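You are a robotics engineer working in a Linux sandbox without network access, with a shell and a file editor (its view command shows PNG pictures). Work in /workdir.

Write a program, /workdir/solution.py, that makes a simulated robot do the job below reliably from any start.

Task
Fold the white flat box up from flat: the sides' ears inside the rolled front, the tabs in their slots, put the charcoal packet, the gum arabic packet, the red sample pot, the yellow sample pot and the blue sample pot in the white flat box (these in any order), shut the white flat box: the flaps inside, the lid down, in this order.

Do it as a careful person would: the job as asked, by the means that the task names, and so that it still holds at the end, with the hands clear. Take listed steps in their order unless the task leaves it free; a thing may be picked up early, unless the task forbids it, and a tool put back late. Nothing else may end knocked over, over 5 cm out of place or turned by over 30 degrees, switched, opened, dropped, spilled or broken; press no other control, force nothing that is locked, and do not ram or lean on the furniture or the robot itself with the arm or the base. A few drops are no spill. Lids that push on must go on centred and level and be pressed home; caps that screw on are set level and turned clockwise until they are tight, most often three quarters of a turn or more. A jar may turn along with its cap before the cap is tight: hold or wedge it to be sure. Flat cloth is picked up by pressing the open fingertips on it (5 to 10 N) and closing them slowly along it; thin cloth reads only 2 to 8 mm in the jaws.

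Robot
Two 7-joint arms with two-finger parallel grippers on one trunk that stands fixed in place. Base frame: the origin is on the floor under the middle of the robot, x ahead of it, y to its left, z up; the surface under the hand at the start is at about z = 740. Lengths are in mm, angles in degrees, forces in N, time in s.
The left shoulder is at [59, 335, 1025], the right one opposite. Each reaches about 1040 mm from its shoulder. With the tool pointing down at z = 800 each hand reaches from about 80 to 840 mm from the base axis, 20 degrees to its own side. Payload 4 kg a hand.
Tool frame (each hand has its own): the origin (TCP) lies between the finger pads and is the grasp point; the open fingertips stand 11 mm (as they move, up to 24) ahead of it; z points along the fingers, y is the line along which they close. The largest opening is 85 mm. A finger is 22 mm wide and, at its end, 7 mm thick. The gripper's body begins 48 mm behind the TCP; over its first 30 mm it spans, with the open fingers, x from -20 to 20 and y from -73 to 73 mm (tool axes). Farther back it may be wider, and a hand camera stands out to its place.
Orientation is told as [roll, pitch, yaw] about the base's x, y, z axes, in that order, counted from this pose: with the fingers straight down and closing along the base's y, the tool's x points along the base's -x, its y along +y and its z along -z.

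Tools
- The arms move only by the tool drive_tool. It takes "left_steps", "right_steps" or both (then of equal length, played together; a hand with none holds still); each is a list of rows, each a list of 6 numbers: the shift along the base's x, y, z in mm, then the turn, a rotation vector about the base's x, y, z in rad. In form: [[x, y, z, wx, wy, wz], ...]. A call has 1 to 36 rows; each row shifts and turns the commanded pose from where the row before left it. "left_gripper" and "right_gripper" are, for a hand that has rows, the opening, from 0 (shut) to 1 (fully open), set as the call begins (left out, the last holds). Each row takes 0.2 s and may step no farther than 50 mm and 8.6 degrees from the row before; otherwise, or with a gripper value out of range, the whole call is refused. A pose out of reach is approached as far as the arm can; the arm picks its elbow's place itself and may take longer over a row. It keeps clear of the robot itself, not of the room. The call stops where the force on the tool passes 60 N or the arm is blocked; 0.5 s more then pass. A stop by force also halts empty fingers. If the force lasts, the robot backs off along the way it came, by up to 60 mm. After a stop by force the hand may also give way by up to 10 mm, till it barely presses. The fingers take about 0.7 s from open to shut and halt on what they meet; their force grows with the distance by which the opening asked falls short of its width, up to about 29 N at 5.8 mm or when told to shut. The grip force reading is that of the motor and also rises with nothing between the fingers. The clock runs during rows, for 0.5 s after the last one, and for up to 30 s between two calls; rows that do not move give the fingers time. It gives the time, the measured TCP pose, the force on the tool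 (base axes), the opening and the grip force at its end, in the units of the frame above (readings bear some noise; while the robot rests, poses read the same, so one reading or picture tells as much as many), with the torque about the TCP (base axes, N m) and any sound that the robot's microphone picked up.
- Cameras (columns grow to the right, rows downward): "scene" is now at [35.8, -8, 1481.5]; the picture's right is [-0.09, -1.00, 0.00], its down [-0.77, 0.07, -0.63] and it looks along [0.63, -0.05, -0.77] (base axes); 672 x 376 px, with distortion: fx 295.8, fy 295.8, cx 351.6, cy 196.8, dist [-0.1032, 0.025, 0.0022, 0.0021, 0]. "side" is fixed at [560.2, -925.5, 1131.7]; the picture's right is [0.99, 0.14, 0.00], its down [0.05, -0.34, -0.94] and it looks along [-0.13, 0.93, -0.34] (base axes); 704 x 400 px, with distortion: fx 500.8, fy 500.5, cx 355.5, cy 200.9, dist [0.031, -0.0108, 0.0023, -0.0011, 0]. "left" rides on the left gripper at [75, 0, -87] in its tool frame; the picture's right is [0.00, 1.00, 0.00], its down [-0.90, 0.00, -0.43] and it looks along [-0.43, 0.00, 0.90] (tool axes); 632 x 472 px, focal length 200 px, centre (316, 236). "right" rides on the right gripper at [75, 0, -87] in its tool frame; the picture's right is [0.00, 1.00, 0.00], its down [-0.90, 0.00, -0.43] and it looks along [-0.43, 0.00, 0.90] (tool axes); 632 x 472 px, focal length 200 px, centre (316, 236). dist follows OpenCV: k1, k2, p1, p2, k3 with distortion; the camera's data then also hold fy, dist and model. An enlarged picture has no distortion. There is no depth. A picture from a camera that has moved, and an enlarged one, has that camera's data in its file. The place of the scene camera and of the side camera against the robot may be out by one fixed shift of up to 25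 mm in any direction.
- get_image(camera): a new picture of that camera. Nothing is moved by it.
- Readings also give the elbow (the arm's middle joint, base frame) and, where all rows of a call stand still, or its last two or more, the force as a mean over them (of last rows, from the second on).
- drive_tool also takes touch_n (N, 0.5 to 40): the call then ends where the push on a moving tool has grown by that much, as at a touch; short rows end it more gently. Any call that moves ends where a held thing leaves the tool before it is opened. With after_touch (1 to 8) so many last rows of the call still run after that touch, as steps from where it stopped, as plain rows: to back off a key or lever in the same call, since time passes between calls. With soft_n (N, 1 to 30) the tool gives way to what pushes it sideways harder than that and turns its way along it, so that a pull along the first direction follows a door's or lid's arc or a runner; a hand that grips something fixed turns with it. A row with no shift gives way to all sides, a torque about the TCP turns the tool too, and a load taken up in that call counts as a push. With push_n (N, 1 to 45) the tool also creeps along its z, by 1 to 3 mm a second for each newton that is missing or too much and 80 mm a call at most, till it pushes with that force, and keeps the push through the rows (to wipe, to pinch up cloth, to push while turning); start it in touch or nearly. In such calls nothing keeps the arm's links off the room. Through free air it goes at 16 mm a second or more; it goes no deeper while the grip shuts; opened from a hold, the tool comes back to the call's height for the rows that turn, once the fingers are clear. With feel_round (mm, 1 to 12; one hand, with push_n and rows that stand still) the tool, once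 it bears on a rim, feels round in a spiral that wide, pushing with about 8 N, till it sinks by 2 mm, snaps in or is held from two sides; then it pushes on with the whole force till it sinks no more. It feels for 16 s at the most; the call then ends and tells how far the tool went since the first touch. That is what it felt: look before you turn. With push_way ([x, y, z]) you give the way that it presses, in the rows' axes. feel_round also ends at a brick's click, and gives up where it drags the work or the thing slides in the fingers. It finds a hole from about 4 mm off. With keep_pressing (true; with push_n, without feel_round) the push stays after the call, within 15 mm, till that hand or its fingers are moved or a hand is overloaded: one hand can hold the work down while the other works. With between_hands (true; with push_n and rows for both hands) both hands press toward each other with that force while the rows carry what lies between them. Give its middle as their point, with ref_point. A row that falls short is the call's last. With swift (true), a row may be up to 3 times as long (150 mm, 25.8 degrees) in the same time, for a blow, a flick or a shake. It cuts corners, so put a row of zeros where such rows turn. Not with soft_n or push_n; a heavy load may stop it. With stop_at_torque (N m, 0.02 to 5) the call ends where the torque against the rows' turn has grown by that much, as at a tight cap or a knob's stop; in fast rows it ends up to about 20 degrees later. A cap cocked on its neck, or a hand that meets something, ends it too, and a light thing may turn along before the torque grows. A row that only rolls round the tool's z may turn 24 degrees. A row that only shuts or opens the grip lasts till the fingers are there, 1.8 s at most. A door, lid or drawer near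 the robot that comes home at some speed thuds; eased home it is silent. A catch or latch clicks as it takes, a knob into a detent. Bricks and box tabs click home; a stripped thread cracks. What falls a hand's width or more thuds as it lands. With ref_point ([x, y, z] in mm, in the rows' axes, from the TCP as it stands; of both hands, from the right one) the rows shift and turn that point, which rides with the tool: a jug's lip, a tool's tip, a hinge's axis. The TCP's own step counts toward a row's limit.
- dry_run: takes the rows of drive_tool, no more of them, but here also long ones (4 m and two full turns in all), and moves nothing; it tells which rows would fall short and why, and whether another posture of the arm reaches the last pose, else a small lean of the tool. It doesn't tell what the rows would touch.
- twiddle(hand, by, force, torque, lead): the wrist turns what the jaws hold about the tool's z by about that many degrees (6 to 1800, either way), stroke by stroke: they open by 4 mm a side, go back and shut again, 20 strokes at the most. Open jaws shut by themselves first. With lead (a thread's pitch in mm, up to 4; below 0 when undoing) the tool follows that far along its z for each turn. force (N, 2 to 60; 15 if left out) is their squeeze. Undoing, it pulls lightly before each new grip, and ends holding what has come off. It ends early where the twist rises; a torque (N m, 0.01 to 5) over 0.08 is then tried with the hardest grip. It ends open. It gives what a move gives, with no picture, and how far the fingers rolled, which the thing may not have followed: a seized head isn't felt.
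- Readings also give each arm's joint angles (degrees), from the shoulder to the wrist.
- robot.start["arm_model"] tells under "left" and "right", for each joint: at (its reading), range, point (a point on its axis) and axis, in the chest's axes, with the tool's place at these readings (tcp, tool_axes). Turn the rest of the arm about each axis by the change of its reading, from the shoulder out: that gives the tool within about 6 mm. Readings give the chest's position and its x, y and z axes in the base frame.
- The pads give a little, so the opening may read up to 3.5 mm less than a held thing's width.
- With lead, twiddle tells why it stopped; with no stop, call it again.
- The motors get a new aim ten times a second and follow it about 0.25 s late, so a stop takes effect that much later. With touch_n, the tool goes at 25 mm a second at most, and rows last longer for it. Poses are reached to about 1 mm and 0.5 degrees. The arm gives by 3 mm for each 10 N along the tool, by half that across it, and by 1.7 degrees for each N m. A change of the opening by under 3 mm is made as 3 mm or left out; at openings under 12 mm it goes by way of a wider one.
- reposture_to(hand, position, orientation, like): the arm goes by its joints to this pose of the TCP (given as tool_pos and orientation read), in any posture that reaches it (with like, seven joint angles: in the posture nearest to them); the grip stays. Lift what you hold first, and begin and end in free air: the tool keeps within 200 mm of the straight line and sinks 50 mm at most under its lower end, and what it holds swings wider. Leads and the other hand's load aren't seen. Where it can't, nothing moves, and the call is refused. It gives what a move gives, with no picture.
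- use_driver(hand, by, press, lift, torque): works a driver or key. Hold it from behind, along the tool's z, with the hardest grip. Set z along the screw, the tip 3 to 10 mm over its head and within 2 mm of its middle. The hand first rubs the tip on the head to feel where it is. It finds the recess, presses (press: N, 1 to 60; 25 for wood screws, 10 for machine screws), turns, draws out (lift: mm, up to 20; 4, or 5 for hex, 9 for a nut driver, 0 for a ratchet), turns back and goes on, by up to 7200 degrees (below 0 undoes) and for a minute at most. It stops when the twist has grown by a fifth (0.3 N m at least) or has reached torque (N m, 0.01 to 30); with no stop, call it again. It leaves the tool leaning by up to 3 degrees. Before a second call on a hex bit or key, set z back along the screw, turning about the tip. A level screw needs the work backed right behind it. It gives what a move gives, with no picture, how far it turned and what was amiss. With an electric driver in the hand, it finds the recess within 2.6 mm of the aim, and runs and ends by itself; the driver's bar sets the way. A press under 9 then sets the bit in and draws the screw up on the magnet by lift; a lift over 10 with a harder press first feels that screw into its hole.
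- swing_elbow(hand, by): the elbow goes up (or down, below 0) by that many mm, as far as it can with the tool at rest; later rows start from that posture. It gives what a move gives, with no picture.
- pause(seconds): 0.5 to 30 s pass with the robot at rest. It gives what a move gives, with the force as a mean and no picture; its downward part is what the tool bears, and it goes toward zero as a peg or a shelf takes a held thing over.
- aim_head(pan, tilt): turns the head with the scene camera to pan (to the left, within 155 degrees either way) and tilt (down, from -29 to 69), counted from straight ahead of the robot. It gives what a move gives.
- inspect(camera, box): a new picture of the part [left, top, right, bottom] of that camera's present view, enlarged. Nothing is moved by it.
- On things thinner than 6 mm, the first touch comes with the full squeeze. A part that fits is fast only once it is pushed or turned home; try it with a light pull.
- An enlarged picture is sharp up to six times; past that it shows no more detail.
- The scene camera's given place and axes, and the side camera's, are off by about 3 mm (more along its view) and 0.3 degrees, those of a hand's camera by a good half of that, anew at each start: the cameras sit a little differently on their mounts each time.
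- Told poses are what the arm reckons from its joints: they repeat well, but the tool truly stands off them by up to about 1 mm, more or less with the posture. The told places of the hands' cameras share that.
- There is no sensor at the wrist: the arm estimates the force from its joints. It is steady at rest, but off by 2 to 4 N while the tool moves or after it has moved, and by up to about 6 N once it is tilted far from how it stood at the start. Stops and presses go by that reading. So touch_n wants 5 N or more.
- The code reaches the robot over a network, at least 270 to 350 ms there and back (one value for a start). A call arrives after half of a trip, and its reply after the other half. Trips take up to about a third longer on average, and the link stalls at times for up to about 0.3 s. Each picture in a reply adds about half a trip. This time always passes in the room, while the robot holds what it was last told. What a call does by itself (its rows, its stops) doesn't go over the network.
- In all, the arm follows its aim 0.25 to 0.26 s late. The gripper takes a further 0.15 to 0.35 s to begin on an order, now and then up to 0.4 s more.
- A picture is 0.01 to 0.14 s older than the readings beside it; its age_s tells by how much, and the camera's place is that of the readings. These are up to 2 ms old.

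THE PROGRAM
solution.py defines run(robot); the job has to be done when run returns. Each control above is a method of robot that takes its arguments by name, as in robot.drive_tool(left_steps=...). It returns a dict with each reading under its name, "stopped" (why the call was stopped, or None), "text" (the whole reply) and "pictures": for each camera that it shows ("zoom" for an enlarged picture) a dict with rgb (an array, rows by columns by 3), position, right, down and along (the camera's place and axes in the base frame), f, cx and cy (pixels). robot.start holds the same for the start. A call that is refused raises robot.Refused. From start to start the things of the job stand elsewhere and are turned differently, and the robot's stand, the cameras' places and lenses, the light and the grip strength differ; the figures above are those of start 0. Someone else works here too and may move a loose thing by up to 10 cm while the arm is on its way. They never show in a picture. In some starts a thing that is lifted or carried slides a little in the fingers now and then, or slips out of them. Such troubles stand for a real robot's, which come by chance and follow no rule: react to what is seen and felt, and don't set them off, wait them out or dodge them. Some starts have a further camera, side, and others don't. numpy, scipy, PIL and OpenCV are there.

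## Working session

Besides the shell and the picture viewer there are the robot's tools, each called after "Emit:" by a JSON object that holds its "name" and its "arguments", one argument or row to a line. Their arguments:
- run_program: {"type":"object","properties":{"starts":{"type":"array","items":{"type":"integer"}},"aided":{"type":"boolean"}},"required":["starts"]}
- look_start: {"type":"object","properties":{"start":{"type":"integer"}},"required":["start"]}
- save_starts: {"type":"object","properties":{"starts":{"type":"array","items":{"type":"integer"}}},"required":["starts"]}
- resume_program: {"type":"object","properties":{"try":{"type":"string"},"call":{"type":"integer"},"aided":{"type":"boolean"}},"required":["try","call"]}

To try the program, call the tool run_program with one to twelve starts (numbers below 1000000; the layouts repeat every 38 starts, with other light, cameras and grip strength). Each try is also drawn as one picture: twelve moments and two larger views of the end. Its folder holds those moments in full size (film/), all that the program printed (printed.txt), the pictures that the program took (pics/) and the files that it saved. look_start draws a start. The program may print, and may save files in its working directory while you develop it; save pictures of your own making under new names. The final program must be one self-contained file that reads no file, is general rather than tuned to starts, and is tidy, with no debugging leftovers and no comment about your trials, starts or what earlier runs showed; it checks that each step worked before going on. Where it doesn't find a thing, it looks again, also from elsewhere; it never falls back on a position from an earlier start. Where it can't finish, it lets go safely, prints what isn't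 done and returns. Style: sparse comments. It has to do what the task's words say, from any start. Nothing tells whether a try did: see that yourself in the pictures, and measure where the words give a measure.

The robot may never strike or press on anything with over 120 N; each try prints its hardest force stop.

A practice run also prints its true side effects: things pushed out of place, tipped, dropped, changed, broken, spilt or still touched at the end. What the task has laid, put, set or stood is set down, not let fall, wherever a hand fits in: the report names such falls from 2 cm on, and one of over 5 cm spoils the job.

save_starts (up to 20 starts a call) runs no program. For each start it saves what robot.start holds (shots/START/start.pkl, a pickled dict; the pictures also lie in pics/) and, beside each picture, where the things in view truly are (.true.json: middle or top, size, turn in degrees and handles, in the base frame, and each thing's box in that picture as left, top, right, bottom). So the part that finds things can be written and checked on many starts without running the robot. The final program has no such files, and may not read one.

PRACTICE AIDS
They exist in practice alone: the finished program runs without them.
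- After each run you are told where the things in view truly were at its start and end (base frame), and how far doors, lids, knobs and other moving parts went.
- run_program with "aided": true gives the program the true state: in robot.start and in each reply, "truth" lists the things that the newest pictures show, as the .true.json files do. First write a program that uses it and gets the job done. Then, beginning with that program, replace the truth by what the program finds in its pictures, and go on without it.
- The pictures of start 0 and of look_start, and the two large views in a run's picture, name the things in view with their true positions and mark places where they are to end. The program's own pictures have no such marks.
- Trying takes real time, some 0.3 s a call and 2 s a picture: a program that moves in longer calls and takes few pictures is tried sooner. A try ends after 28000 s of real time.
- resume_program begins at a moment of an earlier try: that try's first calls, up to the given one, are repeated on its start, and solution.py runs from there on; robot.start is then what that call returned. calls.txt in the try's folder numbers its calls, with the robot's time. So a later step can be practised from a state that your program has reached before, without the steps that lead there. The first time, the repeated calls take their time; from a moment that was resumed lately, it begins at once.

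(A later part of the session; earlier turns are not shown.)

```bash
cd /workdir; cat src/e_plan.py; sed -n 1,330p src/f_job.py
```

```text
# What a step needs of the box's place: where each wrist goes, and where fingers come down on the table.
Need = namedtuple('Need', 'left right spots')
NEEDS = {
    'front': Need([(150, 28, 315), (125, 100, 335), (0, 290, 300), (70, 190, 330)], [(0, -55, 275)],
                  [(153, 28), (70, 196)]),
    'back ears': Need([(0, 73, 350)], [(125, -90, 340)], []),
    'packing': Need([(55, 25, 430)], [(44, -32, 420), (-25, 26, 420)], []),
    'far wing': Need([(0, -20, 280)], [(138, -222, 315)], [(141, -222), (0, -175)]),
    'near wing': Need([(0, -20, 280)], [], [(-141, -222), (0, -175)]),
    'flap': Need([(0, -20, 280)], [(25, -325, 315)], [(25, -326), (0, -175)]),
    'shutting': Need([(55, 25, 430)], [(44, -32, 420), (-25, 26, 420)], [(0, -290)]),
}


class Room:
    """Tells where on the table the box can stand for a step."""

    def __init__(self, table, obstacles):
        self.table = table
        self.obstacles = obstacles

    @staticmethod
    def carried(places, points):
        c, s = cosd(places[:, 2:]), sind(places[:, 2:])
        x, y = np.asarray(points, float)[:, :2].T
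        return np.stack([places[:, :1] + c * x - s * y, places[:, 1:2] + s * x + c * y], -1)

    def clearance(self, xy):
        gaps = []
        for frame, size in self.obstacles:
            out = np.abs((xy - frame.origin[:2]) @ frame.axes[:2, :2]) - np.array(size) / 2
            gaps.append(np.linalg.norm(np.maximum(out, 0), axis=-1) + np.minimum(out.max(-1), 0))
        return np.min(gaps, 0)

    def on_table(self, xy):
        return np.minimum(xy[..., 0] - self.table[0], self.table[1] - xy[..., 0]).min(-1)

    @staticmethod
    def footprint(box):
        placed = Box(0, 0, 0, box.angles).placements()
        points = np.vstack([np.c_[flat, np.zeros(len(flat))] @ placed[name][0].T + placed[name][1]
                            for name, (*_, outline) in PANELS.items() for flat in [dense(outline, 25)[0]]])
        return points[(np.abs(points[:, 0]) > 80) | (points[:, 1] > 60) | (points[:, 1] < -260)]

    def slack(self, places, step):
        """By how many mm these places meet a step's needs."""
        need = NEEDS[step]
        slacks = [self.on_table(self.carried(places, PANELS['floor'][3])) + 15, 2 * (30 - np.abs(places[:, 2]))]
        for hand, wrists in zip(HANDS, need):
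            if wrists:
                level = np.linalg.norm(self.carried(places, wrists) - SHOULDER[hand][:2], axis=-1)
                slacks.append(REACH - np.hypot(level, TABLE + np.array(wrists)[:, 2] - SHOULDER[hand][2]).max(-1))
        if need.spots:
            spots = self.carried(places, need.spots)
            slacks += [self.clearance(spots).min(-1) - 16, self.on_table(spots) - 14]
        return np.min(slacks, 0)

    def better_place(self, box, steps):
        """None if the box stands well for the first step; else a place for it and for as many of the rest as can be."""
        here = box.place[None]
        if self.slack(here, steps[0])[0] >= 0:
            return None
        places = here + np.mgrid[-160:121:8, -120:161:8, -45:46:5].reshape(3, -1).T
        first = self.slack(places, steps[0])
        keep = np.argsort(-first)[:max(500, (first > 0).sum())]
        places, first = places[keep], first[keep]
        merit = 4 * np.minimum(first, 10) - 0.04 * np.linalg.norm(places - here, axis=1) - 0.15 * np.abs(places[:, 2])
        for k, step in enumerate(steps[1:]):
            merit += 0.9 ** k * np.interp(self.slack(places, step), (-60, -1, 5, 12), (-16, -10, 0, 1))
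        footprint = self.footprint(box)
        wanted = np.minimum(np.linspace(self.clearance(self.carried(here, footprint)).min() - 2, 30, 9), 4)
        for k in np.argsort(-merit)[:600]:
            if first[k] > self.slack(here, steps[0])[0] + 4 and (
                    self.clearance(self.carried(np.linspace(box.place, places[k], 9), footprint)).min(-1) >= wanted).all():
                return places[k]
        return None


HOLDING = {'left': rx(-30) @ rz(180), 'right': rx(30) @ rz(-90)}
SIDES = {'near': -1, 'far': 1}
LATCHED = {'front': 90, 'top': 82, 'inner': 98, 'near side': 89, 'far side': 89,
           'near front ear': 90, 'far front ear': 90}
WALLS = [((-89, 0), (3, 153)), ((89, 0), (3, 153)), ((0, 73), (178, 10)), ((-60, -74), (58, 5)), ((60, -74), (58, 5))]
CARRY = 70

# thing: its frame, turned as the hand is; along: how far from its middle it is taken
Grasp = namedtuple('Grasp', 'thing along tilt opening')


def loaded(hand, pose, force):
    """The pose to ask for so that the yielding arm presses down at this one with that force."""
    place, axes = pose
    outward = (place - SHOULDER[hand]) * (1, 1, 0)
    return place - force * (0.5 * UP + 0.2 * outward / np.linalg.norm(outward)), axes


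def outer_finger(attitude, out):
    """Which finger (+1 or -1 along the tool's y) stands farther along a direction."""
    return np.sign((attitude @ DOWNWARD)[:, 1] @ out)


def on_lid(back, lid, along, off=0.0):
    """Y and z of a point on the lid, or off it toward its inner side, at these crease angles."""
    def way(angle):
        return vec(-cosd(angle), sind(angle))
    return vec(-76.5, CARD / 2) + 51 * way(back) + along * way(back + lid) + off * way(back + lid + 90)


class Job:

    def __init__(self, robot):
        self.arms = Arms(robot)
        self.sight = Sight(self.arms)
        self.box = None
        self.boards = []
        self.goods = {}
        self.holder = None
        self.carrier = None

    def insist(self, what, attempt, *arguments):
        """Makes up to four attempts at a step, each of which checks its own result."""
        for _ in range(4):
            try:
                if attempt(*arguments):
                    return
            except (Blocked, Slipped) as trouble:
                print(f'{what}: {trouble}')
                self.let_go()
        raise Failed(f'could not {what}')

    def let_go(self):
        """Sets down what is carried, eases the grips and lifts both hands."""
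        arms = self.arms
        for hand in HANDS:
            if hand == self.holder:
                continue
            arms.sync(hand)
            if hand == self.carrier:
                self.carrier = None
                arms.go(hand, arms.raised(hand, -150), touch_n=6)
            arms.grip(hand, max(arms.width(hand) + 8, 20))
            arms.go(hand, arms.raised(hand, max(TABLE + 140 - arms.aim[hand][0][2], 10)), step=20)
            arms.sync(hand)
        self.release()

    # Looking

    def stand_back(self, hand):
        side = 1 if hand == 'left' else -1
        self.arms.go(hand, self.arms.raised(hand, max(TABLE + 230 - self.arms.aim[hand][0][2], 1)), step=45)
        self.arms.repose(hand, (vec(560, side * 260, TABLE + 290), self.arms.aim[hand][1]))

    def look(self, *hands, crease=None, lowest=0):
        """Finds the box anew and, if one is named, the angle of a crease; gives the views."""
        for attempt in range(3):
            views = self.sight.views_of(self.box, HANDS if attempt else hands)
            box, share = self.sight.locate(views, self.box)
            if crease:
                angle = self.sight.angle(views, box, crease, np.arange(lowest, 111, 4.0))
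                if angle != box.angles.get(crease, 0.0):
                    box, share = self.sight.locate(views, box.bent({crease: angle}))
            if share > 0.38:
                self.box = box
                return views
            for hand in HANDS:
                if attempt and hand != self.holder:
                    self.stand_back(hand)
        raise Failed('the box is not where it can be seen')

    def has_moved(self):
        before = self.box
        self.look()
        return np.abs((self.box.place - before.place) * (1, 1, 2)).max() > 9

    def crease(self, name, expected, *hands, lowest=0):
        """Looks at a crease that has just been worked; gives its angle."""
        self.box = self.box.bent({name: expected})
        self.look(*hands, crease=name, lowest=lowest)
        return self.box.angles.get(name, 0.0)

    def survey(self):
        arms, sight = self.arms, self.sight
        arms.call('aim_head', pan=0, tilt=54)
        looks = []
        for yaw, x, z in ((0, 570, 300), (180, 590, 280)):
            for hand, side in zip(HANDS, (1, -1)):
                arms.repose(hand, (vec(x, side * 180, TABLE + z), rz(yaw) @ DOWNWARD))
            arms.both(arms.aim['left'], arms.aim['right'], grips=(0, 0), wait=3)
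            sight.overview = sight.view('scene')
            sight.overview.spread(Map((600, 0), (380, 600)))
            box = sight.overview.match(Box(600, 0, 0), range(-60, 61, 4))
            looks.append((sight.views_of(box, HANDS), box))
        self.box = sight.calibrate(looks)
        sight.overview = sight.view('scene')
        sight.find_table(sight.overview, self.box)
        self.find_goods(GOODS)
        for hand in HANDS:
            places = np.array([self.goods[name].place for name, good in GOODS.items() if good.hand == hand])
            along = np.linalg.svd(places[:, :2] - places[:, :2].mean(0))[2][0]
            self.boards.append((Frame(*places[:, :2].mean(0), np.degrees(np.arctan2(*along[::-1]))), BOARD_SIZE[hand]))

    def find_goods(self, names):
        """Finds these things anywhere on the table, from the head and, where need be, from the hands."""
        missing = set(names)
        for attempt in range(3):
            for hand, y in (('left', 310), ('right', -390), ('left', 0), ('right', 0)):
                sought = [name for name in missing if GOODS[name].hand == hand]
                if not sought:
                    continue
                middle = vec(np.mean(self.sight.table), self.box.origin[1] + y, TABLE)
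                half = np.ptp(self.sight.table) / 2 + 20, 300
                if attempt:
                    self.stand_back(hand)
                if attempt == 2:
                    self.arms.repose(hand, (middle + (-60, 0, 240), rz(180) @ DOWNWARD))
                view = self.sight.view(hand if attempt == 2 else 'scene', middle, half)
                for name in sought:
                    found = view.label(GOODS[name], middle, half, BOARD)
                    if found:
                        self.goods[name] = found
                        missing.remove(name)
                if attempt == 2:
                    self.stand_back(hand)
        if missing:
            raise Failed('not found: ' + ', '.join(sorted(missing)))

    # Holding and shifting the box

    def hold(self, hand, x, y, preload=None):
        """Pins the card to the table with a closed, leaning hand, drawn against the push that is to come."""
        arms, attitude = self.arms, HOLDING[hand]
        z = 3 + 10 * abs(attitude[2, 0])
        pressing = dict(push_n=36, push_way=[0, 0, -1], keep_pressing=True, wait=2)
        self.release()
        for _ in range(3):
            arms.go(hand, self.box.pose(x, y, 85, attitude), 0, step=45)
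            if self.has_moved():
                continue
            arms.go(hand, self.box.pose(x, y, z + 4, attitude))
            arms.sync(hand)
            arms.go(hand, loaded(hand, self.box.pose(x, y, z + 3, attitude), 36), step=6)
            self.holder = hand
            arms.go(hand, arms.aim[hand], **pressing)
            if preload:
                place, axes = arms.aim[hand]
                arms.go(hand, (place + self.box.axes @ vec(*preload, 0), axes), **pressing)
            if not self.has_moved():
                return
            self.release()
        raise Failed('the box does not stay in its place')

    def release(self):
        if self.holder:
            hand, self.holder = self.holder, None
            place, axes = self.arms.aim[hand]
            self.arms.go(hand, [(place + UP * 25, axes), (place + UP * 85, axes),
                                (place + UP * 40 - axes[:, 2] * 110, axes)])
            self.arms.sync(hand)

    def pinch(self, x, y, attitude, thickness):
        """Takes a standing wall in the left hand."""
        arms = self.arms
        arms.go('left', self.box.pose(x, y, 85, attitude, 40), 40, step=45)
        self.look()
        arms.go('left', [self.box.pose(x, y, z, attitude, 40) for z in (70, 22)])
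        arms.go('left', self.box.pose(x, y, 22, attitude, thickness), 0, wait=2)
        return abs(arms.width('left') - thickness) < 2.5

    def unpinch(self):
        self.arms.grip('left', 34)
        self.arms.go('left', self.arms.raised('left', 70))

    def make_room(self, step):
        """Slides the box, by a standing wall, to where the hands can do this step and, if may be, the later ones."""
        steps = list(NEEDS)[list(NEEDS).index(step):]
        steps, grasp = (steps[:1], (-89, 20, rz(270), CARD)) if step == 'front' else (steps, (0, 73, rz(180), 9.7))
        room = Room(self.sight.table, self.boards + [(thing, GOODS[name].size[:2]) for name, thing in self.goods.items()])
        if room.better_place(self.box, steps) is None:
            return True
        self.release()
        self.arms.go('right', (self.box.point(0, -220, 150), self.arms.aim['right'][1]), step=45)
        if not self.pinch(*grasp):
            self.unpinch()
            return False
        place = room.better_place(self.box, steps)
        if place is not None:
            way = [Frame(*between).pose(*grasp[:2], 22, *grasp[2:]) for between in np.linspace(self.box.place, place, 5)]
            self.arms.go('left', way[1:], step=14, swing=3, wait=1)
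            self.box = Box(*place, self.box.angles)
        self.unpinch()
        return not self.has_moved()

    # Folding

    def pry(self, hand, at, out, length, force):
        """Lifts a flat panel by pushing on its edge; gives how far the edge lies from where it was seen."""
        arms = self.arms
        inward = -self.box.axes @ out
        for more in (0, 2, 4):
            pushing = dict(push_way=inward.tolist(), push_n=force + more)
            arms.go(hand, at(length + 9, 8))
            arms.sync(hand)
            arms.go(hand, at(length + 6, -1.5), step=5)
            arms.go(hand, at(length - 7, -1.5), step=4.5, wait=2, **pushing)
            place, axes = arms.aim[hand]
            arms.go(hand, [(place + inward * (length - np.sqrt(length ** 2 - z ** 2)) + UP * (z + 2), axes)
                           for z in np.arange(0, 0.66 * length, 2.2)], **pushing)
            bearing = -arms.force(hand) @ inward
            arms.go(hand, at(length + 10, arms.aim[hand][0][2] - at(length, 0)[0][2]), step=12)
            arms.sync(hand)
            if bearing > 4.5:
                return (at(length, 0)[0] - place) @ inward
        return 0.0

    def fold(self, hand, name, along, length, yaw, to, radius, press=0, width=60, force=14):
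        """Swings a panel over with the outer finger; with press, flat down, so that it stays upright afterwards."""
        arms = self.arms
        out = vec(*PANELS[name][2], 0)
        crease = vec(*PANELS[name][1], 0) + along * np.abs(out[[1, 0, 2]])
        attitude = lean(out, 5.5) @ rz(yaw)

        def at(r, z):
            return self.box.pose(*crease + out * r + UP * z, attitude, width, outer_finger(attitude, out))

        def arc(angle):
            return at(radius * cosd(angle) - 1.6 * sind(angle), 1.4 + radius * sind(angle) + 1.1 * cosd(angle))

        arms.go(hand, at(length + 10, 85), width, step=45)
        if self.box.angles.get(name, 0) < 15:
            crease += out * self.pry(hand, at, out, length, force)
        way = [at(length + 8, 2), at(length - 5, 2)]
        way += [at(length * cosd(a) - 7, length * sind(a) - 5) for a in (15, 25, 35, 45)]
        way += [at(length * cosd(60) - 5, length * sind(60) - 10), at(length * cosd(75) - 3, radius)]
        way += [arc(a) for a in np.linspace(90, to, int((to - 90) / 15) + 2)]
        if press:
            way += [loaded(hand, arc(a), f) for a, f in ((145, 15), (155, 20), (161, press))]
        arms.go(hand, way, step=10, wait=2)
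        way = [arc(a) for a in np.arange(to + (15 if press else -20), 85, -25)]
        arms.go(hand, way + [at(6 if press else 24, radius + 8), at(8 if press else 30, length + 35)], step=20)

    def raise_side(self, side):
        sx = SIDES[side]
        self.arms.repose('left', self.box.pose(sx * 110, 130, 120, rz(270)))
        self.hold('right', 0, -48, (5 * sx, 0))
        self.fold('left', side + ' side', 28, 51.3, 270, 132, 38, press=27)
        self.box = self.box.bent({side + ' front ear': -35, side + ' back ear': -35})
        if self.crease(side + ' side', 82, 'left') > 72:
            return True
        self.box = self.box.bent({side + ' front ear': 0, side + ' back ear': 0})
        return False

    def tuck_ear(self, hand, side, end):
        """Sweeps an ear in with one finger and squeezes it against its side, so that it stays square."""
        arms, sx, sy = self.arms, SIDES[side], 1 if end == 'front' else -1
        attitude = rz(-90 * sy)
        finger = -outer_finger(attitude, vec(sx, 0, 0))

        def at(x, y, z=22, width=34):
            return self.box.pose(sx * x, sy * y, z, attitude, width, finger)

        def arc(angle, z=22):
            normal = vec(cosd(angle), sind(angle))
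            x, y = vec(97, 73.2) + 36 * vec(-sind(angle), cosd(angle)) + (np.abs(normal) @ (8, 11) + 1.4) * normal
            return at(x, y, z)

        arms.go(hand, arc(-70, 85), 34, step=45)
        arms.go(hand, arc(-70))
        arms.go(hand, [arc(a) for a in range(-50, 71, 20)] + [at(68, 40)], step=16)
        arms.go(hand, at(71, 40, width=20), 20, wait=2)
        arms.go(hand, [at(70, 60, width=20), at(69, 100, width=20), at(69, 100, 85, 20)], step=20)
        return self.crease(f'{side} {end} ear', 86, hand, lowest=-60) > 64

    def tuck_front_ear(self, side):
        if not self.holder:
            self.hold('right', 0, -48)
        return self.tuck_ear('left', side, 'front')

    def tuck_back_ear(self, side):
        if abs(self.arms.width('left') - 9.7) > 2.5 and not self.pinch(0, 73, rz(180), 9.7):
            self.unpinch()
            return False
        self.look()
        return self.tuck_ear('right', side, 'back')

    def crease_top(self):
        """Bends the front's outer part up beforehand, so that it leads into the box when the front is raised."""
        arms, out = self.arms, vec(0, 1, 0)
        self.release()
        arms.repose('left', self.box.pose(70, 220, 110, rz(180)))
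        if self.box.angles.get('top', 0) < 25:
            self.hold('right', -12, 100, (0, 3))
            self.fold('left', 'top', 70, 55.4, 180, 90, 38, width=48, force=10)
            self.box = self.box.bent({'top': 35})
        arms.go('left', self.box.pose(20, 210, 90, lean(out, 20) @ rz(180)), 0)
        self.hold('right', 0, -36)

        def at(y, z, slant):
            return self.box.pose(0, y, z, lean(out, slant) @ rz(180))

        def arc(angle, slant, gap=8):
            return at(128.5 + 40 * cosd(angle) + gap * sind(angle), 2.5 + 40 * sind(angle) - 1.4 * cosd(angle), slant)

        arms.go('left', [at(205, 50, 20), at(195, 18, 20)], 0)
        arms.go('left', [at(165, 22, 20), arc(80, 20), arc(100, 20), arc(120, 16), arc(134, 12)], step=14, wait=1)
        arms.go('left', [arc(110, 10, 11), arc(75, 10, 15), at(165, 80, 10)], step=20)
        return self.crease('top', 64, 'left') > 52
```

```bash
cd /workdir; sed -n 331,640p src/f_job.py; cat src/z_dev.py
```

```text
    def roll_front(self):
        """Raises the front and squeezes its inner wall down over the ears till the tabs click into their slots."""
        arms, out, length = self.arms, vec(0, 1, 0), 52.5
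        again = self.box.angles.get('front', 0) >= 14
        if not self.holder:
            self.hold('right', 0, -36)

        def at(y, z, slant, width=85, finger=-1):
            return self.box.pose(0, y, z, lean(out, slant) @ rz(180), width, finger)

        def arc(angle, r, slant, width=85):
            return at(76.5 + r * cosd(angle) - sind(angle), 1.4 + r * sind(angle) - 1.4 * cosd(angle), slant, width)

        if again:
            arms.go('left', [at(170, 130, 8), at(165, 60, 20)], 85)
        else:
            arms.go('left', at(138, 75, 4, 54, 0), 54, wait=1)
            arms.go('left', at(131.5, 30, 4, 54, 0))
            arms.go('left', at(131.5, 27, 4, 0, 0), 0, wait=3)
            if arms.width('left') < 1.5:
                arms.go('left', at(138, 90, 4, 0, 0))
                return False
            arms.go('left', [at(79 + length * cosd(a) + 27 * sind(slant), length * sind(a) + 27 * cosd(slant), slant, 0, 0)
                             for a in (10, 20, 30, 42, 52, 63) for slant in [4 - 0.47 * a]], step=8)
            arms.go('left', [arms.aim['left']] * 2 + [at(118, 68, 4, 85, 0), at(112, 58, 25, 85, 0)], 85, step=10)
        self.box = self.box.bent({'front': 30})
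        arms.go('left', [at(134, 26, 44), at(122, 18, 45), arc(33, 45, 45), arc(46, 44, 45), arc(60, 43, 47),
                         arc(76, 41, 52), arc(88, 38, 52)], step=10)
        self.box = self.box.bent({'front': 50})
        for angle, r, slant, width in ((88, 38, 48, 42), (88, 38, 25, 38), (88, 34, 8, 31), (89, 28, 0, 31),
                                       (90, 16, 0, 31), (90, 4, 0, 31)):
            arms.go('left', arc(angle, r, slant, width), width, step=6, swing=4, wait=1)
        clicks = arms.clicks
        # Drawing up while squeezing takes the tabs' load off the floor as they slide to their slots.
        for z in (9, 13, 16, 17, 18, 20, 20):
            arms.go('left', at(78, z, 0, np.clip(arms.width('left') - 4, 10, 24)), 0, wait=2)
            squeezed = arms.width('left') < 11
            if squeezed:
                break
        arms.go('left', at(78, 10, 0, arms.width('left')))
        if squeezed:
            self.press_roll()
        arms.grip('left', 34, wait=3)
        arms.go('left', at(73, 110, 0, 34, 0))
        self.box = self.box.bent(LATCHED if squeezed else {'top': 55, 'inner': 45})
        if self.crease('front', 90 if squeezed else 52, 'left') > 80:
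            return squeezed and (again or arms.clicks >= clicks + 2)
        self.box = self.box.bent({'top': 55, 'inner': 45})
        return False

    def press_roll(self):
        """Presses the pinched roll down beside the left hand, which then eases its grip so that the tabs can sink."""
        arms, attitude = self.arms, ry(-25) @ rx(25) @ rz(-90)
        for width in (14, 0):
            arms.grip('left', width, wait=3)
        self.release()
        arms.go('right', [self.box.pose(-70, y, z, attitude) for y, z in ((0, 110), (78, 85), (78, 66))])
        arms.sync('right')
        arms.go('right', loaded('right', self.box.pose(-70, 78, 61, attitude), 36), step=5)
        arms.go('right', arms.aim['right'], wait=4, push_n=42, push_way=[0, 0, -1], keep_pressing=True)
        for width in (13, 0):
            arms.grip('left', width, wait=4)
        arms.sync('right')
        arms.go('right', [self.box.pose(-70, 75, 95, attitude), self.box.pose(-60, -40, 130, HOLDING['right'])])
        arms.sync('right')

    def fold_box(self):
        arms = self.arms
        arms.repose('right', self.box.pose(0, -110, 130, HOLDING['right']))
        self.insist('raise the near side', self.raise_side, 'near')
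        self.insist('shift the box', self.make_room, 'front')
        self.insist('raise the far side', self.raise_side, 'far')
        for side in ('far', 'near'):
            self.insist(f'turn the {side} front ear in', self.tuck_front_ear, side)
        self.insist('bend the top of the front', self.crease_top)
        self.insist('roll the front and click its tabs home', self.roll_front)
        self.release()
        self.insist('shift the box', self.make_room, 'back ears')
        arms.repose('right', self.box.pose(40, -200, 130, rz(90)))
        for side in ('far', 'near'):
            self.insist(f'turn the {side} back ear in', self.tuck_back_ear, side)
        self.unpinch()

    # Packing

    def in_box(self, name):
        return (np.abs(self.box.local(self.goods[name].origin)[:2]) < (89, 76)).all()

    def grasp(self, name):
        """Across a packet or round a pot, where the fingers have most room; leaning if it is far out."""
        good, thing = GOODS[name], self.goods[name]
        length, width, _ = good.size
        outward = (thing.origin - SHOULDER[good.hand]) * (1, 1, 0)
        distance = np.linalg.norm(outward)
        slant = np.degrees(np.arcsin(np.clip((distance - 685) / WRIST, 0, 0.45)))
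        bearing = 180 + np.degrees(np.arctan2(outward[1], outward[0]))
        obstacles = [(Frame(*self.box.point(*xy)[:2], self.box.place[2]), size) for xy, size in WALLS]
        # The thick part of a finger passes over what is low.
        obstacles += [(other, np.array(GOODS[key].size[:2]) - 18 * (GOODS[key].size[2] < good.pinch + 5))
                      for key, other in self.goods.items() if key != name]
        room = Room(self.sight.table, obstacles)

        def gap(yaw, along):
            pads = [(along + x, y * width / 2) for x in (-11, 0, 11) for y in (-1, 1)]
            return min(room.clearance(room.carried(vec(*thing.place[:2], yaw)[None], pads)).min(), 27)

        if length == width:
            choices = [(bearing + by, 0, abs(by) * (0.02 + 0.05 * slant)) for by in range(-85, 86, 5)]
        else:
            choices = [((thing.place[2] - 70) % 180 + 70, along, 0.2 * abs(along))
                       for along in np.linspace(-1, 1, 9) * (length / 2 - 14)]
        yaw, along, _ = max(choices, key=lambda choice: gap(*choice[:2]) - choice[2])
        return Grasp(Frame(*thing.place[:2], yaw), along, lean(-outward @ rz(yaw) / distance, slant),
                     width + np.clip(2 * gap(yaw, along) - 32, 7, 22))

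    @staticmethod
    def over(name, grasp, z):
        return grasp.thing.pose(grasp.along, 0, z, grasp.tilt, GOODS[name].size[1])

    def sight_good(self, name, grasp):
        """Finds a thing anew with the hand's camera right above it; gives how far it is from where it was thought."""
        good, before = GOODS[name], self.goods[name]
        self.arms.go(good.hand, self.over(name, grasp._replace(along=75), 100), grasp.opening, step=45, wait=1)
        found = self.sight.view(good.hand).label(good, before.origin, 80, CARD)
        if not found:
            return np.inf
        self.goods[name] = found
        return np.linalg.norm(found.origin - before.origin)

    def footing(self, name):
        """The height of a thing's foot, from the parallax just before the grasp; None if it is no longer there."""
        good, thing = GOODS[name], self.goods[name]
        view = self.sight.view(good.hand)
        found = view.label(good, thing.origin, 70, CARD)
        if not found:
            return CARD if self.in_box(name) else None
        slope = (found.origin - view.eye)[:2] / (TABLE + CARD + good.size[2] - view.eye[2])
        misses = {foot: np.linalg.norm((found.origin - thing.origin)[:2] + slope * (foot - CARD))
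                  for foot in (np.arange(CARD, 26, 4) if self.in_box(name) else (0.0, BOARD))}
        foot = min(misses, key=misses.get)
        turned = abs(sind(found.place[2] - thing.place[2])) * (good.size[0] - good.size[1])
        return foot if misses[foot] + turned < 6 else None

    def pick(self, name):
        """Grips a thing; gives the grasp and the fingertips' height over its foot, or None if it was not got."""
        arms, good = self.arms, GOODS[name]
        hand, (_, width, height) = good.hand, good.size
        for _ in range(5):
            shift = self.sight_good(name, self.grasp(name))
            if shift == np.inf:
                self.find_goods([name])
            if shift > 20:
                continue
            grasp = self.grasp(name)
            arms.go(hand, [self.over(name, grasp, z) for z in (85, 62)], grasp.opening, wait=1)
            foot = self.footing(name)
            if foot is not None:
                break
            arms.go(hand, self.over(name, grasp, 100))
        else:
            raise Failed(f'the {name} is not seen from close by')
        arms.sync(hand)
        # Close to a wall, the finger has to wedge its way in.
        arms.go(hand, self.over(name, grasp, foot + good.pinch), step=5, touch_n=8 if grasp.opening > width + 8 else 16)
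        pinch = grasp.thing.tip(arms.measured(hand), width)[2] - foot
        if pinch < height - 6:
            arms.grip(hand, 0, wait=3)
            if abs(arms.width(hand) - width) < 3.5:
                self.carrier = hand
                return grasp, pinch
            arms.grip(hand, grasp.opening)
        arms.go(hand, self.over(name, grasp, 100))
        return None

    def pack(self, name):
        arms, good = self.arms, GOODS[name]
        hand, width, (x, y, yaw) = good.hand, good.size[1], good.slot
        self.look()
        picked = self.pick(name)
        if not picked:
            return False
        grasp, pinch = picked
        yaw += self.box.place[2]
        slot = Grasp(Frame(*self.box.point(x, y)[:2], yaw + 180 * (yaw < 70)), grasp.along,
                     ry(-np.degrees(np.arcsin(grasp.tilt[2, 0]))), width + 5)
        lifted, above = (self.over(name, where, CARRY + pinch) for where in (grasp, slot))
        try:
            arms.go(hand, lifted, step=25, carrying=True)
            arms.go(hand, above, step=45, wait=1, carrying=True)
            arms.sync(hand)
            arms.go(hand, self.over(name, slot, 2 + pinch), step=5, wait=1, touch_n=8, carrying=True)
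            if slot.thing.tip(arms.measured(hand), width)[2] > 17 + pinch:
                arms.go(hand, [above, lifted], carrying=True)
                raise Blocked('it does not go down into its place')
        except Slipped:
            self.carrier = None
            raise
        self.carrier = None
        arms.grip(hand, slot.opening)
        arms.go(hand, self.over(name, slot, 100), step=20)
        self.goods[name] = slot.thing
        return self.sight_good(name, slot) < 6

    def pack_box(self):
        arms = self.arms
        self.insist('shift the box', self.make_room, 'packing')
        arms.repose('left', self.box.pose(0, 280, 150, rz(180)))
        arms.repose('right', self.box.pose(0, -150, 150, rz(90)))
        for hand, y in (('right', -280), ('left', 180)):
            for name, good in GOODS.items():
                if good.hand == hand:
                    self.insist(f'put the {name} in the box', self.pack, name)
            arms.repose(hand, self.box.pose(20, y, 150, rz(180)))
        self.goods.clear()

    # Shutting

    def bend_lid_part(self, name, to, least):
        """Folds a wing or the flap of the lid up; one that is pressed flat stays upright."""
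        out = PANELS[name][2]
        along, length, yaw = (25, 42.4, 180) if name == 'flap' else (-222, 43.5, 90)
        press = 16 if to > 120 else 0
        self.arms.go('left', self.box.pose(0, -60, 120, HOLDING['left']), 0, step=45)
        self.arms.repose('right', self.box.pose(100 * out[0], -250 + 70 * out[1], 120, rz(yaw)))
        self.hold('left', 0, -175, (5 * out[0], 5 * out[1]))
        self.fold('right', name, along, length, yaw, to, 32, press)
        self.release()
        return self.crease(name, 92 if press else 50, 'right') > least

    def lift_lid(self):
        """Raises the lid's end by its flap, so that a finger can get under it."""
        arms = self.arms

        def by_flap(back, lid, slant):
            y, z = on_lid(back, lid, 143.1) + 17 * vec(sind(slant), cosd(slant))
            return self.box.pose(20, y, z, rx(-slant) @ rz(180))

        arms.go('right', [self.box.pose(20, -270, z, rz(180), 40) for z in (80, 20)], 40)
        arms.go('right', by_flap(0, 0, 0), 0, wait=2)
        arms.go('right', [by_flap(8, 4, 5), by_flap(20, 8, 12), by_flap(34, 11, 22), by_flap(47, 13, 32)], step=14)
        place, axes = arms.aim['right']
        arms.go('right', [(place, axes)] * 3 + [(place - axes[:, 2] * 30 + UP * 10, axes)], 85)
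        self.box = self.box.bent({'flap': 77})

    def shut_lid(self):
        """The left hand pins the front and funnels the flap in; the right one swings the lid and tucks the near wing."""
        arms, funnel = self.arms, rx(-15) @ rz(270)
        arms.go('left', self.box.pose(0, 75, 85, funnel), 0)
        self.look()
        box = self.box
        arms.go('left', [box.pose(0, 75, z, funnel) for z in (80, 58)])
        arms.go('left', loaded('left', box.pose(0, 75, 54.6, funnel), 26), step=5, wait=1)
        self.lift_lid()

        def push(back, lid, slant, along=120):
            y, z = on_lid(back, lid, along, -1.4 - 11 * abs(cosd(back + lid + slant - 90)))
            return box.pose(0, y, z, rx(slant) @ rz(-90))

        def span(lid, tilt, x, along=105):
            attitude = rx(40) @ ry(-tilt) @ rz(-90)
            y, z = on_lid(90, lid, along, -1.4 - 11 * abs(cosd(lid + 40)))
            return box.pose(x, y, z, attitude, 85, outer_finger(attitude, vec(1, 0, 0)))

        under = rx(50) @ rz(-90)
        arms.go('right', [box.pose(0, -330, 200, rx(20) @ rz(-130)), box.pose(0, -300, 50, under)], 0)
        arms.go('right', [box.pose(0, -290, 15, under), box.pose(0, -255, 15, under), push(25, 0, 50, 130),
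                          push(42, 3, 50, 130), push(60, 6, 45, 125), push(78, 12, 40), push(88, 22, 40, 110),
                          push(90, 33, 40, 105)], step=16)
        arms.go('right', [span(33, 0, 0), span(33, 0, -10), span(33, 0, -48), span(33, 19, -48)], 85, step=10)
        arms.go('right', span(33, 19, 1), step=6)
        arms.go('right', [span(44, 19, 1), span(56, 19, 1)], step=5)
        arms.go('right', [span(56, 19, -15), span(56, -8, -15), span(56, -8, 42), span(56, 0, 42)], step=10)
        arms.go('right', [span(lid, 0, 42, 95) for lid in (66, 74, 80)], step=6)
        arms.go('left', [box.pose(0, 80, 75, funnel), box.pose(0, 220, 130, funnel)])
        arms.go('right', [span(lid, 0, 42, 95) for lid in (88, 96)], step=5, wait=1)
        arms.go('right', arms.raised('right', 100), step=15)
        arms.go('right', box.pose(0, -220, 200, rx(20) @ rz(-90)))
        self.box = self.box.bent({'back': 90, 'flap': 91, 'near wing': 89, 'far wing': 90})
        return self.crease('lid', 90, 'right') > 84

    def shut_box(self):
        for name, to, least in (('far wing', 132, 82), ('near wing', 98, 36), ('flap', 132, 78)):
            self.insist('shift the box', self.make_room, name)
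            self.insist(f"fold the lid's {name} up", self.bend_lid_part, name, to, least)
        self.insist('shift the box', self.make_room, 'shutting')
        self.arms.repose('left', self.box.pose(20, 180, 150, rz(270)))
        self.arms.repose('right', self.box.pose(20, -280, 150, rz(180)))
        if not self.shut_lid():
            raise Failed('the lid does not stay down')


def run(robot):
    job = Job(robot)
    stages = [('find the things', job.survey), ('fold the box', job.fold_box),
              ('pack the box', job.pack_box), ('shut the box', job.shut_box)]
    for k, (_, stage) in enumerate(stages):
        try:
            stage()
        except Failed as trouble:
            print(f'Stopped: {trouble}. Not done:', ', '.join(name for name, _ in stages[k:]))
            try:
                job.let_go()
            except Failed as further:
                print(f'The hands could not be cleared: {further}')
            return
    print('The box is folded, packed and shut.')


# ---------------- development wrapper ----------------
import pickle as _pk, time as _time, traceback as _tb
import builtins as _bi
_OUT = open('dev.txt', 'w')
def print(*a, **k):
    _bi.print(*a, file=_OUT); _OUT.flush()
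    l = ' '.join(map(str, a))
    if VERBOSE > 1 or not l.startswith((' ', '[')) or any(w in l for w in ('FAILED', 'stop ', 'MOVED', 'SLID')): _bi.print(l)
_T = {}; _FRESH = set(); _N = [0]; _LOG = []
_NAMES = {'front': 'front wall', 'top': 'wall top', 'inner': 'inner wall', 'back': 'back wall', 'lid': 'lid', 'flap': 'lid flap'}
for _a, _b in (('near', 'right'), ('far', 'left')):
    _NAMES.update({_a + ' side': _b + ' side', _a + ' wing': _b + ' lid wing', _a + ' front ear': _b + ' front ear', _a + ' back ear': _b + ' back ear'})
def _short(k): return k if ' ' not in k else k[0].upper() + ''.join(w[0] for w in k.split()[1:])
def _f(v, n=0): return '(' + ' '.join('%.*f' % (n, x) for x in v) + ')'
_JOB = [None]; _init = Job.__init__
def _init2(self, robot): _init(self, robot); _JOB[0] = self
Job.__init__ = _init2
_call = Arms.call
def _call2(self, control, **a):
    r = _call(self, control, **a); _N[0] += 1
    for t in r.get('truth') or []:
        k = t['name'].replace('white flat box ', '')
        if k == 'sample pot': continue
        _T[k] = t; _FRESH.add(k)
    j = _JOB[0]
    if j and j.carrier and r.get('truth'):
        h = j.carrier; P, A = self.measured(h)
        c = [t for t in r['truth'] if t['name'] in ('sample pot', 'charcoal packet', 'gum arabic packet')]
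        if c:
            t = min(c, key=lambda t: np.linalg.norm(P - t['centre'])); rel = (t['centre'] - P) @ A
            print('     held', _N[0], t['name'], _f(rel, 1), t.get('yaw'), 'w%.1f' % self.width(h))
    if r.get('truth'): _T['pots'] = [t for t in r['truth'] if t['name'] == 'sample pot']
    for l in r.get('text', '').split('\n'):
        if any(k in l for k in ('reach', 'short', 'heard', 'clear')): print('   !', _N[0], l[:150])
    if r.get('stopped') and 'left the tool' not in r['stopped']: print('   touch' if 'as was asked' in r['stopped'] else '   stop', _N[0], r['stopped'][:110])
    if VERBOSE and control == 'drive_tool':
        print('     #%d' % _N[0], *['%s e%s F%s w%.1f' % (h[0], _f(self.measured(h)[0] - self.aim[h][0]), _f(self.force(h)), self.width(h)) for h in HANDS if h + '_steps' in a],
              ' '.join('%s=%.0f' % (_short(k), _T[v]['now']) for k, v in _NAMES.items() if v in [t['name'].replace('white flat box ', '') for t in r.get('truth') or []] and abs(_T[v]['now']) > .9))
    return r
Arms.call = _call2
def _truth():
    if 'white flat box' not in _T: return None
    b = _T['white flat box']
    return Box(*b['centre'][:2], b['yaw'] % 360 - 180, {k: _T[v]['now'] for k, v in _NAMES.items() if v in _T and abs(_T[v]['now']) > .9})
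_vo = Sight.views_of
def _vo2(self, box, hands):
    vs = _vo(self, box, hands); t = _truth()
    _LOG.append(dict(n=_N[0], place=box.place, angles=dict(box.angles), truth=t and (t.place, t.angles), table=self.table,
                     views=[(v.camera, {k: x for k, x in v.picture.items() if k != 'rgb'}, v.balls, v.error) for v in vs]))
    return vs
Sight.views_of = _vo2
_loc = Sight.locate
def _loc2(self, views, box):
    t0 = _time.process_time(); b, s = _loc(self, views, box); t = _truth()
    e = b.place - t.place if t else np.zeros(3)
    if np.abs(b.place - box.place).max() > 15: print('   MOVED', _N[0], _f(b.place - box.place), 'err', _f(e, 1), 'share %.2f' % s)
    if VERBOSE or s < .6 or np.abs(e).max() > 2.5: print('   look', _N[0], _f(b.place, 1), 'err', _f(e, 1), 'share %.2f' % s, '%.1fs' % (_time.process_time() - t0))
    return b, s
Sight.locate = _loc2
_cr = Job.crease
def _cr2(self, name, *a, **k):
    r = _cr(self, name, *a, **k); t = _truth()
    print('   %s %.0f' % (name, r), '(true %.0f)' % t.angles.get(name, 0) if t else '')
    return r
Job.crease = _cr2
_pry = Job.pry
def _pry2(self, *a):
    n = _N[0]; r = _pry(self, *a); print('   pry off %.1f tries %d' % (r, (_N[0] - n) // 5)); return r
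Job.pry = _pry2
_sg = Job.sight_good
def _sg2(self, name, *a):
    r = _sg(self, name, *a); p = self.goods[name].place
    ts = [_T[name]] if name in _T else _T.get('pots', [])
    t = min(ts, key=lambda t: np.linalg.norm(p[:2] - t['centre'][:2])) if ts else None
    print('   sight', _N[0], name, 'shift %.1f' % r, _f(p, 1), t and 'err ' + _f(p[:2] - t['centre'][:2], 1) + ' yaw %s foot %s' % (t['yaw'], t['foot_top_z'][0] - 740))
    return r
_ft = Job.footing
def _ft2(self, name):
    r = _ft(self, name); print('   footing', r, 'MOVED' if r is None else ''); return r
Job.footing = _ft2
Job.sight_good = _sg2
def _state(j): return dict(place=j.box.place.tolist(), angles={k: float(v) for k, v in j.box.angles.items()}, errors={k: v.tolist() for k, v in j.sight.errors.items()}, table=[float(x) for x in j.sight.table],
                           boards=[(f.place.tolist(), s) for f, s in j.boards], goods={k: f.place.tolist() for k, f in j.goods.items()}, holder=j.holder)
_STATES = {}
def _mark(j, what):
    t = _truth(); A = j.arms.now
    _STATES[_N[0]] = (what, _state(j))
    print('[%d t%.0f] %s' % (_N[0], A['clock'], what), _f(j.box.place), (' '.join('%s=%.0f' % (_short(k), v) for k, v in t.angles.items()) if t and VERBOSE else ''),
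          *(['j7', _f([A[h + '_joint angles'][6] for h in HANDS]), 'elb', _f(A['left_elbow']), _f(A['right_elbow'])] if VERBOSE else []))
_ins = Job.insist
_SKIP = [0]
def _ins2(self, what, attempt, *a):
    if what != 'shift the box' or VERBOSE: _mark(self, what)
    def logged(*a):
        r = attempt(*a)
        if not r: print('   FAILED ATTEMPT', _N[0], what)
        return r
    return _ins(self, what, logged, *a)
Job.insist = _ins2
_sb = Job.shut_lid
def _sb2(self): _mark(self, 'shut'); return _sb(self)
Job.shut_lid = _sb2
def restore(robot, s, n):
    j = Job(robot); _N[0] = n
    j.box = Box(*s['place'], s['angles']); j.sight.errors = {k: np.array(v) for k, v in s['errors'].items()}; j.sight.table = s['table']
    j.boards = [(Frame(*p), z) for p, z in s['boards']]; j.goods = {k: Frame(*p) for k, p in s['goods'].items()}; j.holder = s['holder']
    j.sight.overview = View('scene', _OV, None, j.sight.errors['scene'])
    return j
_run = run
def run(robot):
    try:
        (experiment if 'experiment' in globals() else _run)(robot)
    except Exception:
        print(_tb.format_exc()[-1500:])
    _pk.dump((_LOG, _STATES), open('log.pkl', 'wb'))
```

```bash
cd /workdir; cat /tmp/fit.py; cat /tmp/t3.py; cat dev/drop.py; cat dev/pl.py; diff -r src dev/src_v1
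```

```text
PALETTE = {'card': (1, 1, 1), 'wood': (1, 0.79, 0.5), 'red': (1, 0.25, 0.22), 'yellow': (1, 0.72, 0.14),
           'blue': (0.28, 0.4, 1), 'green': (0.5, 1, 0.64)}


def painted(view, colour):
    """The map as +1 where it has this colour, -1 where it has another and 0 where it is hidden."""
    rgb = view.map / (np.percentile(view.map[view.open], 98, axis=0) + 1)
    palette = np.array(list(PALETTE.values()))
    nearest = (rgb @ (palette.T / np.linalg.norm(palette, axis=1))).argmax(-1)
    mask = (nearest == list(PALETTE).index(colour)) & (rgb.max(-1) > 0.2)
    return cv2.GaussianBlur((2.0 * mask - 1) * view.open, (0, 0), 1)


def pot_skin():
    """Points on a sample pot, about its middle, with their normals scaled by area, and which of them are label."""
    skin = [((20 * cosd(a), 20 * sind(a), z), (18 * cosd(a), 18 * sind(a), 0), -11 < z < 1)
            for z in np.linspace(-14, 14, 11) for a in np.arange(0, 360, 18) + 7 * z]
    skin += [((x, y, z), (0, 0, 20 * np.sign(z)), z > 0 and np.hypot(x, y) < 12)
             for x in np.arange(-18, 19, 4.5) for y in np.arange(-18, 19, 4.5) for z in (-15.5, 15.5) if np.hypot(x, y) < 20]
    return map(np.array, zip(*skin))


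def fit_pot(views, colour):
    points, normals, label = pot_skin()
    paints = [painted(view, colour) for view in views]
    random = np.random.default_rng(0)

    def scores(middles, turns):
        axes = turns.as_matrix().transpose(0, 2, 1)
        skins, outward, total = middles[:, None] + points @ axes, normals @ axes, 0
        for view, paint in zip(views, paints):
            rays = view.eye - middles
            seen = np.maximum(outward @ (rays * 200**2 / np.linalg.norm(rays, axis=1, keepdims=True) ** 3)[..., None], 0)[..., 0]
            found = view.grid.read(paint, view.cast(skins))
            total += (seen * np.where(label, -np.maximum(found, 0), found + 0.3 * abs(found))).sum(1)
        return total / len(views)

    seeds = np.vstack([view.grid.points[paint > 0.5] * 0.88 + view.eye * 0.12 for view, paint in zip(views, paints)])
    middles, turns = random.choice(seeds, 3000), Rotation.random(3000, random)
    for spread in np.geomspace(8, 0.5, 16):
        merit = scores(middles, turns)
        best = np.repeat(np.argsort(-merit)[:60], 10)
        noise = random.normal(0, spread, (2, len(best), 3))
        middles, turns = middles[best] + noise[0], Rotation.from_rotvec(noise[1] / 16) * turns[best]
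    return middles[:10].mean(0), turns[:10].apply(UP).mean(0), merit.max()
exec(open('dev/pl.py').read()); exec(open('/tmp/fit.py').read())
import time
vs=[load(f'runs/065_start59/pics/{n}_left') for n in (269,271,273,275)]
grid=Map(vec(517,130,740),160,1.0)
for v in vs: v.spread(grid)
for c in ('red','yellow','blue'):
    t=time.time(); m,u,s=fit_pot(vs,c); print(c,m.round(1),u.round(2),round(s),round(time.time()-t,1))
P,N,L=pot_skin(); ims=[]
for c,m in (('red',(519,152,763)),):
    R=rx(90)
    for v in vs:
        im=cv2.resize(v.rgb.astype(np.uint8),None,fx=4,fy=4,interpolation=cv2.INTER_CUBIC)
        X=np.array(m)+P@R.T; vis=((N@R.T)*(v.eye-X)).sum(1)>0
        for (u,w),l in zip(v.pixels(X[vis])*4,L[vis]): cv2.circle(im,(int(u),int(w)),2,(0,0,255) if l else (0,255,0),-1)
        u,w=(v.pixels(np.array(m,float))*4).astype(int); ims.append(im[w-160:w+160,u-160:u+160])
Image.fromarray(np.hstack(ims)).save('t.png')
def drop(name, x, y, z=CARRY):
    good = GOODS[name]; hand = good.hand
    j.look(); grasp, pinch = j.pick(name)
    yaw = good.slot[2] + j.box.place[2]
    at = Grasp(Frame(*j.box.point(x, y)[:2], yaw + 180 * (yaw < 70)), grasp.along, np.eye(3), 60)
    arms.go(hand, [j.over(name, grasp, CARRY + pinch), j.over(name, at, CARRY + pinch), j.over(name, at, z + pinch)], wait=1)
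    arms.grip(hand, good.size[1] + 8); j.carrier = None; j.let_go()
    print('DROPPED', name, x, y)
    j.insist('put the ' + name, j.pack, name)
arms.repose('left', j.box.pose(0, 280, 150, rz(180)))
arms.repose('right', j.box.pose(0, -150, 150, rz(90)))
import json, sys, numpy as np
from PIL import Image
sys.path.insert(0,'/workdir')
src=''.join(open('/workdir/src/%s.py'%n).read() for n in ('a_base','b_see','c_arms','d_sight','e_plan','f_job'))
exec(src)
def load(path):
    j=json.load(open(path+'.json')); p={k:(np.array(v) if isinstance(v,list) else v) for k,v in j.items()}
    p['rgb']=np.array(Image.open(path+'.png').convert('RGB'))
    return View('x',p,np.array([[0,0,-1e4,1.]]),np.zeros(6))
```

```bash
cd /workdir; grep -l "slipped out" runs/*/dev.txt runs/*/printed.txt 2>/dev/null | sed 's#/[a-z]*.txt##' | sort -u | while read r; do echo "== $r"; grep -h -B4 -A6 "slipped out" $r/dev.txt 2>/dev/null | grep -v "^     #\|look\|held" | cut -c1-130 | head -12; done 2>&1 | head -110
```

```text
== runs/048_start8
put the yellow sample pot in the box: it slipped out of the fingers
== runs/059_start45
put the gum arabic packet in the box: it slipped out of the fingers
== runs/059_start49
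put the yellow sample pot in the box: it slipped out of the fingers
== runs/059_start53
put the yellow sample pot in the box: it slipped out of the fingers
== runs/059_start55
put the blue sample pot in the box: it slipped out of the fingers
== runs/060_start45
put the gum arabic packet in the box: it slipped out of the fingers
--
put the yellow sample pot in the box: it slipped out of the fingers
```

```bash
cd /workdir; for r in 048_start8 059_start45 059_start49 059_start53 059_start55 060_start45; do echo "== $r"; grep -B3 -A3 "slipped out" runs/$r/dev.txt | cut -c1-140; done 2>&1 | grep -v footing | head -70
```

```text
== 048_start8
     #305 l e(-0 -0 2) F(2 0 2) w40.9 flap=89 Nw=50 Fw=92 Ffe=90 Fbe=89
     held 306 sample pot (1.4 -10.2 98.0) -89.0 w29.3
     #306 l e(0 -0 2) F(0 1 1) w29.3 flap=89 Nw=50 Fw=92 Ffe=90 Fbe=89
put the yellow sample pot in the box: it slipped out of the fingers
     #307 l e(0 -0 0) F(0 -0 -0) w36.9 flap=89 Nw=50 Fw=92 Ffe=90 Fbe=89
     #308 l e(0 0 -0) F(1 -0 1) w36.9 flap=89 Nw=50 Fw=92 Ffe=90 Fbe=89
     #309 r e(-0 0 0) F(1 1 -1) w47.1 flap=89 Nw=50 Fw=92 Ffe=90 Fbe=89
== 059_start45
     #229 r e(-0 1 0) F(-1 -1 -1) w40.0 front=90 top=81 inner=98 flap=90 Nfe=90 Fw=92 Ffe=90
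     held 230 gum arabic packet (39.8 -0.1 92.3) -89.0 w3.6
     #230 r e(7 -85 -0) F(-0 -1 0) w3.6 flap=90 Ns=89 Nw=52 Nbe=89 Fs=89 Fw=92 Fbe=88
put the gum arabic packet in the box: it slipped out of the fingers
     #231 l e(0 -0 0) F(-1 1 -2) w20.0 flap=90 Ns=89 Nw=52 Nbe=89 Fs=89 Fw=92 Fbe=88
     #232 l e(0 -0 -0) F(-0 2 -1) w20.0 flap=90 Ns=89 Nw=52 Nbe=89 Fs=89 Fw=92 Fbe=88
     #233 r e(0 0 0) F(-1 -1 1) w20.0 flap=90 Ns=89 Nw=52 Nbe=89 Fs=89 Fw=92 Fbe=88
== 059_start49
     #281 l e(0 0 1) F(-0 2 -0) w40.8 front=90 top=82 inner=97 flap=90 Nw=51 Fw=92 Ffe=90
     held 282 sample pot (-1.0 0.0 93.6) -99.0 w5.3
     #282 l e(0 -0 -2) F(0 0 -1) w5.3 front=90 top=82 inner=97 flap=90 Nw=51 Fw=92 Ffe=90
put the yellow sample pot in the box: it slipped out of the fingers
     #283 l e(0 -0 0) F(-0 -0 -1) w20.1 front=90 top=82 inner=97 flap=90 Nw=51 Fw=92 Ffe=90
     #284 l e(-0 0 -0) F(-1 0 -2) w20.1 front=90 top=82 flap=90 Nw=51 Fw=92 Ffe=90
     #285 r e(0 0 0) F(0 1 0) w47.3 front=90 top=82 flap=90 Nw=51 Fw=92 Ffe=90
== 059_start53
     #303 l e(-0 -1 0) F(-0 -0 1) w40.8 front=89 top=91 flap=91 Nw=51 Fw=91 Ffe=90
     held 304 sample pot (10.0 -38.1 103.4) -69.0 w0.0
     #304 l e(-7 53 -1) F(1 0 2) w0.0 front=89 top=91 inner=88 flap=91 Ns=90 Nfe=90 Fs=89 Ffe=90 Fbe=86
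put the yellow sample pot in the box: it slipped out of the fingers
     #305 l e(-0 0 -0) F(1 0 2) w20.0 front=89 top=91 inner=88 flap=91 Ns=90 Nfe=90 Fs=89 Ffe=90 Fbe=86
     #306 l e(-0 0 -0) F(1 -1 2) w20.0 front=89 top=91 inner=88 flap=91 Nfe=90 Fs=89 Fw=91 Ffe=90 Fbe=86
     #307 r e(0 0 0) F(-0 -0 -1) w47.2 front=89 top=91 inner=88 flap=91 Nfe=90 Fs=89 Fw=91 Ffe=90 Fbe=86
== 059_start55
     #282 l e(-1 -0 1) F(1 0 -2) w40.7 front=89 top=92 flap=92 Nw=52 Fw=92 Ffe=90
     held 283 sample pot (34.8 -29.5 100.7) -41.0 w0.0
     #283 l e(57 163 1) F(-0 -0 -0) w0.0 front=89 top=92 inner=87 flap=92 Nfe=90 Fs=90 Fw=92 Ffe=90
put the blue sample pot in the box: it slipped out of the fingers
     #284 l e(0 0 -0) F(-0 -0 -0) w20.0 front=89 top=92 inner=87 flap=92 Nfe=90 Fs=90 Fw=92 Ffe=90
     #285 l e(0 -0 -0) F(-1 -0 -1) w20.0 front=89 top=92 inner=87 flap=92 Nfe=90 Fs=90 Fw=92 Ffe=90
     #286 r e(0 0 0) F(1 1 2) w47.7 front=89 top=92 inner=87 flap=92 Nfe=90 Fs=90 Fw=92 Ffe=90
== 060_start45
     #164 r e(-0 0 0) F(-1 0 -1) w40.0 front=90 top=81 inner=98 Nfe=90 Ffe=90
     held 165 gum arabic packet (60.8 4.7 86.9) -69.0 w0.0
     #165 r e(1 -23 0) F(-2 -0 -0) w0.0 front=90 top=81 inner=98 Ns=89 Nbe=89 Fs=89 Ffe=90 Fbe=89
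put the gum arabic packet in the box: it slipped out of the fingers
     #166 l e(0 0 0) F(-1 1 0) w42.4 front=90 top=81 inner=98 Ns=89 Nbe=89 Fs=89 Ffe=90 Fbe=89
     #167 l e(-0 -0 -0) F(-1 2 -0) w42.4 front=90 top=81 inner=98 Ns=89 Nbe=89 Fs=89 Ffe=90 Fbe=89
     #168 r e(0 0 0) F(-2 0 -0) w20.0 front=90 top=81 inner=98 Ns=89 Nbe=89 Fs=89 Ffe=90 Fbe=89
--
     #243 l e(-1 0 -0) F(-1 1 0) w40.8 Nbe=89 Fbe=89
     held 244 gum arabic packet (-11.3 58.6 98.9) -88.0 w9.9
     #244 l e(-0 1 -1) F(-0 1 -1) w9.9 front=90 top=81 inner=98 Ns=89 Nfe=90 Fs=89 Ffe=90 Fbe=89
put the yellow sample pot in the box: it slipped out of the fingers
     #245 l e(0 0 0) F(-0 1 -1) w20.0 front=90 top=81 inner=98 Ns=89 Nfe=90 Fs=89 Ffe=90 Fbe=89
     #246 l e(0 -0 0) F(-1 1 -0) w20.0 front=90 top=81 inner=98 Ns=89 Nfe=90 Fs=89 Ffe=90 Fbe=89
     #247 r e(0 0 0) F(0 1 -1) w47.3 front=90 top=81 inner=98 Ns=89 Nfe=90 Fs=89 Ffe=90 Fbe=89
```

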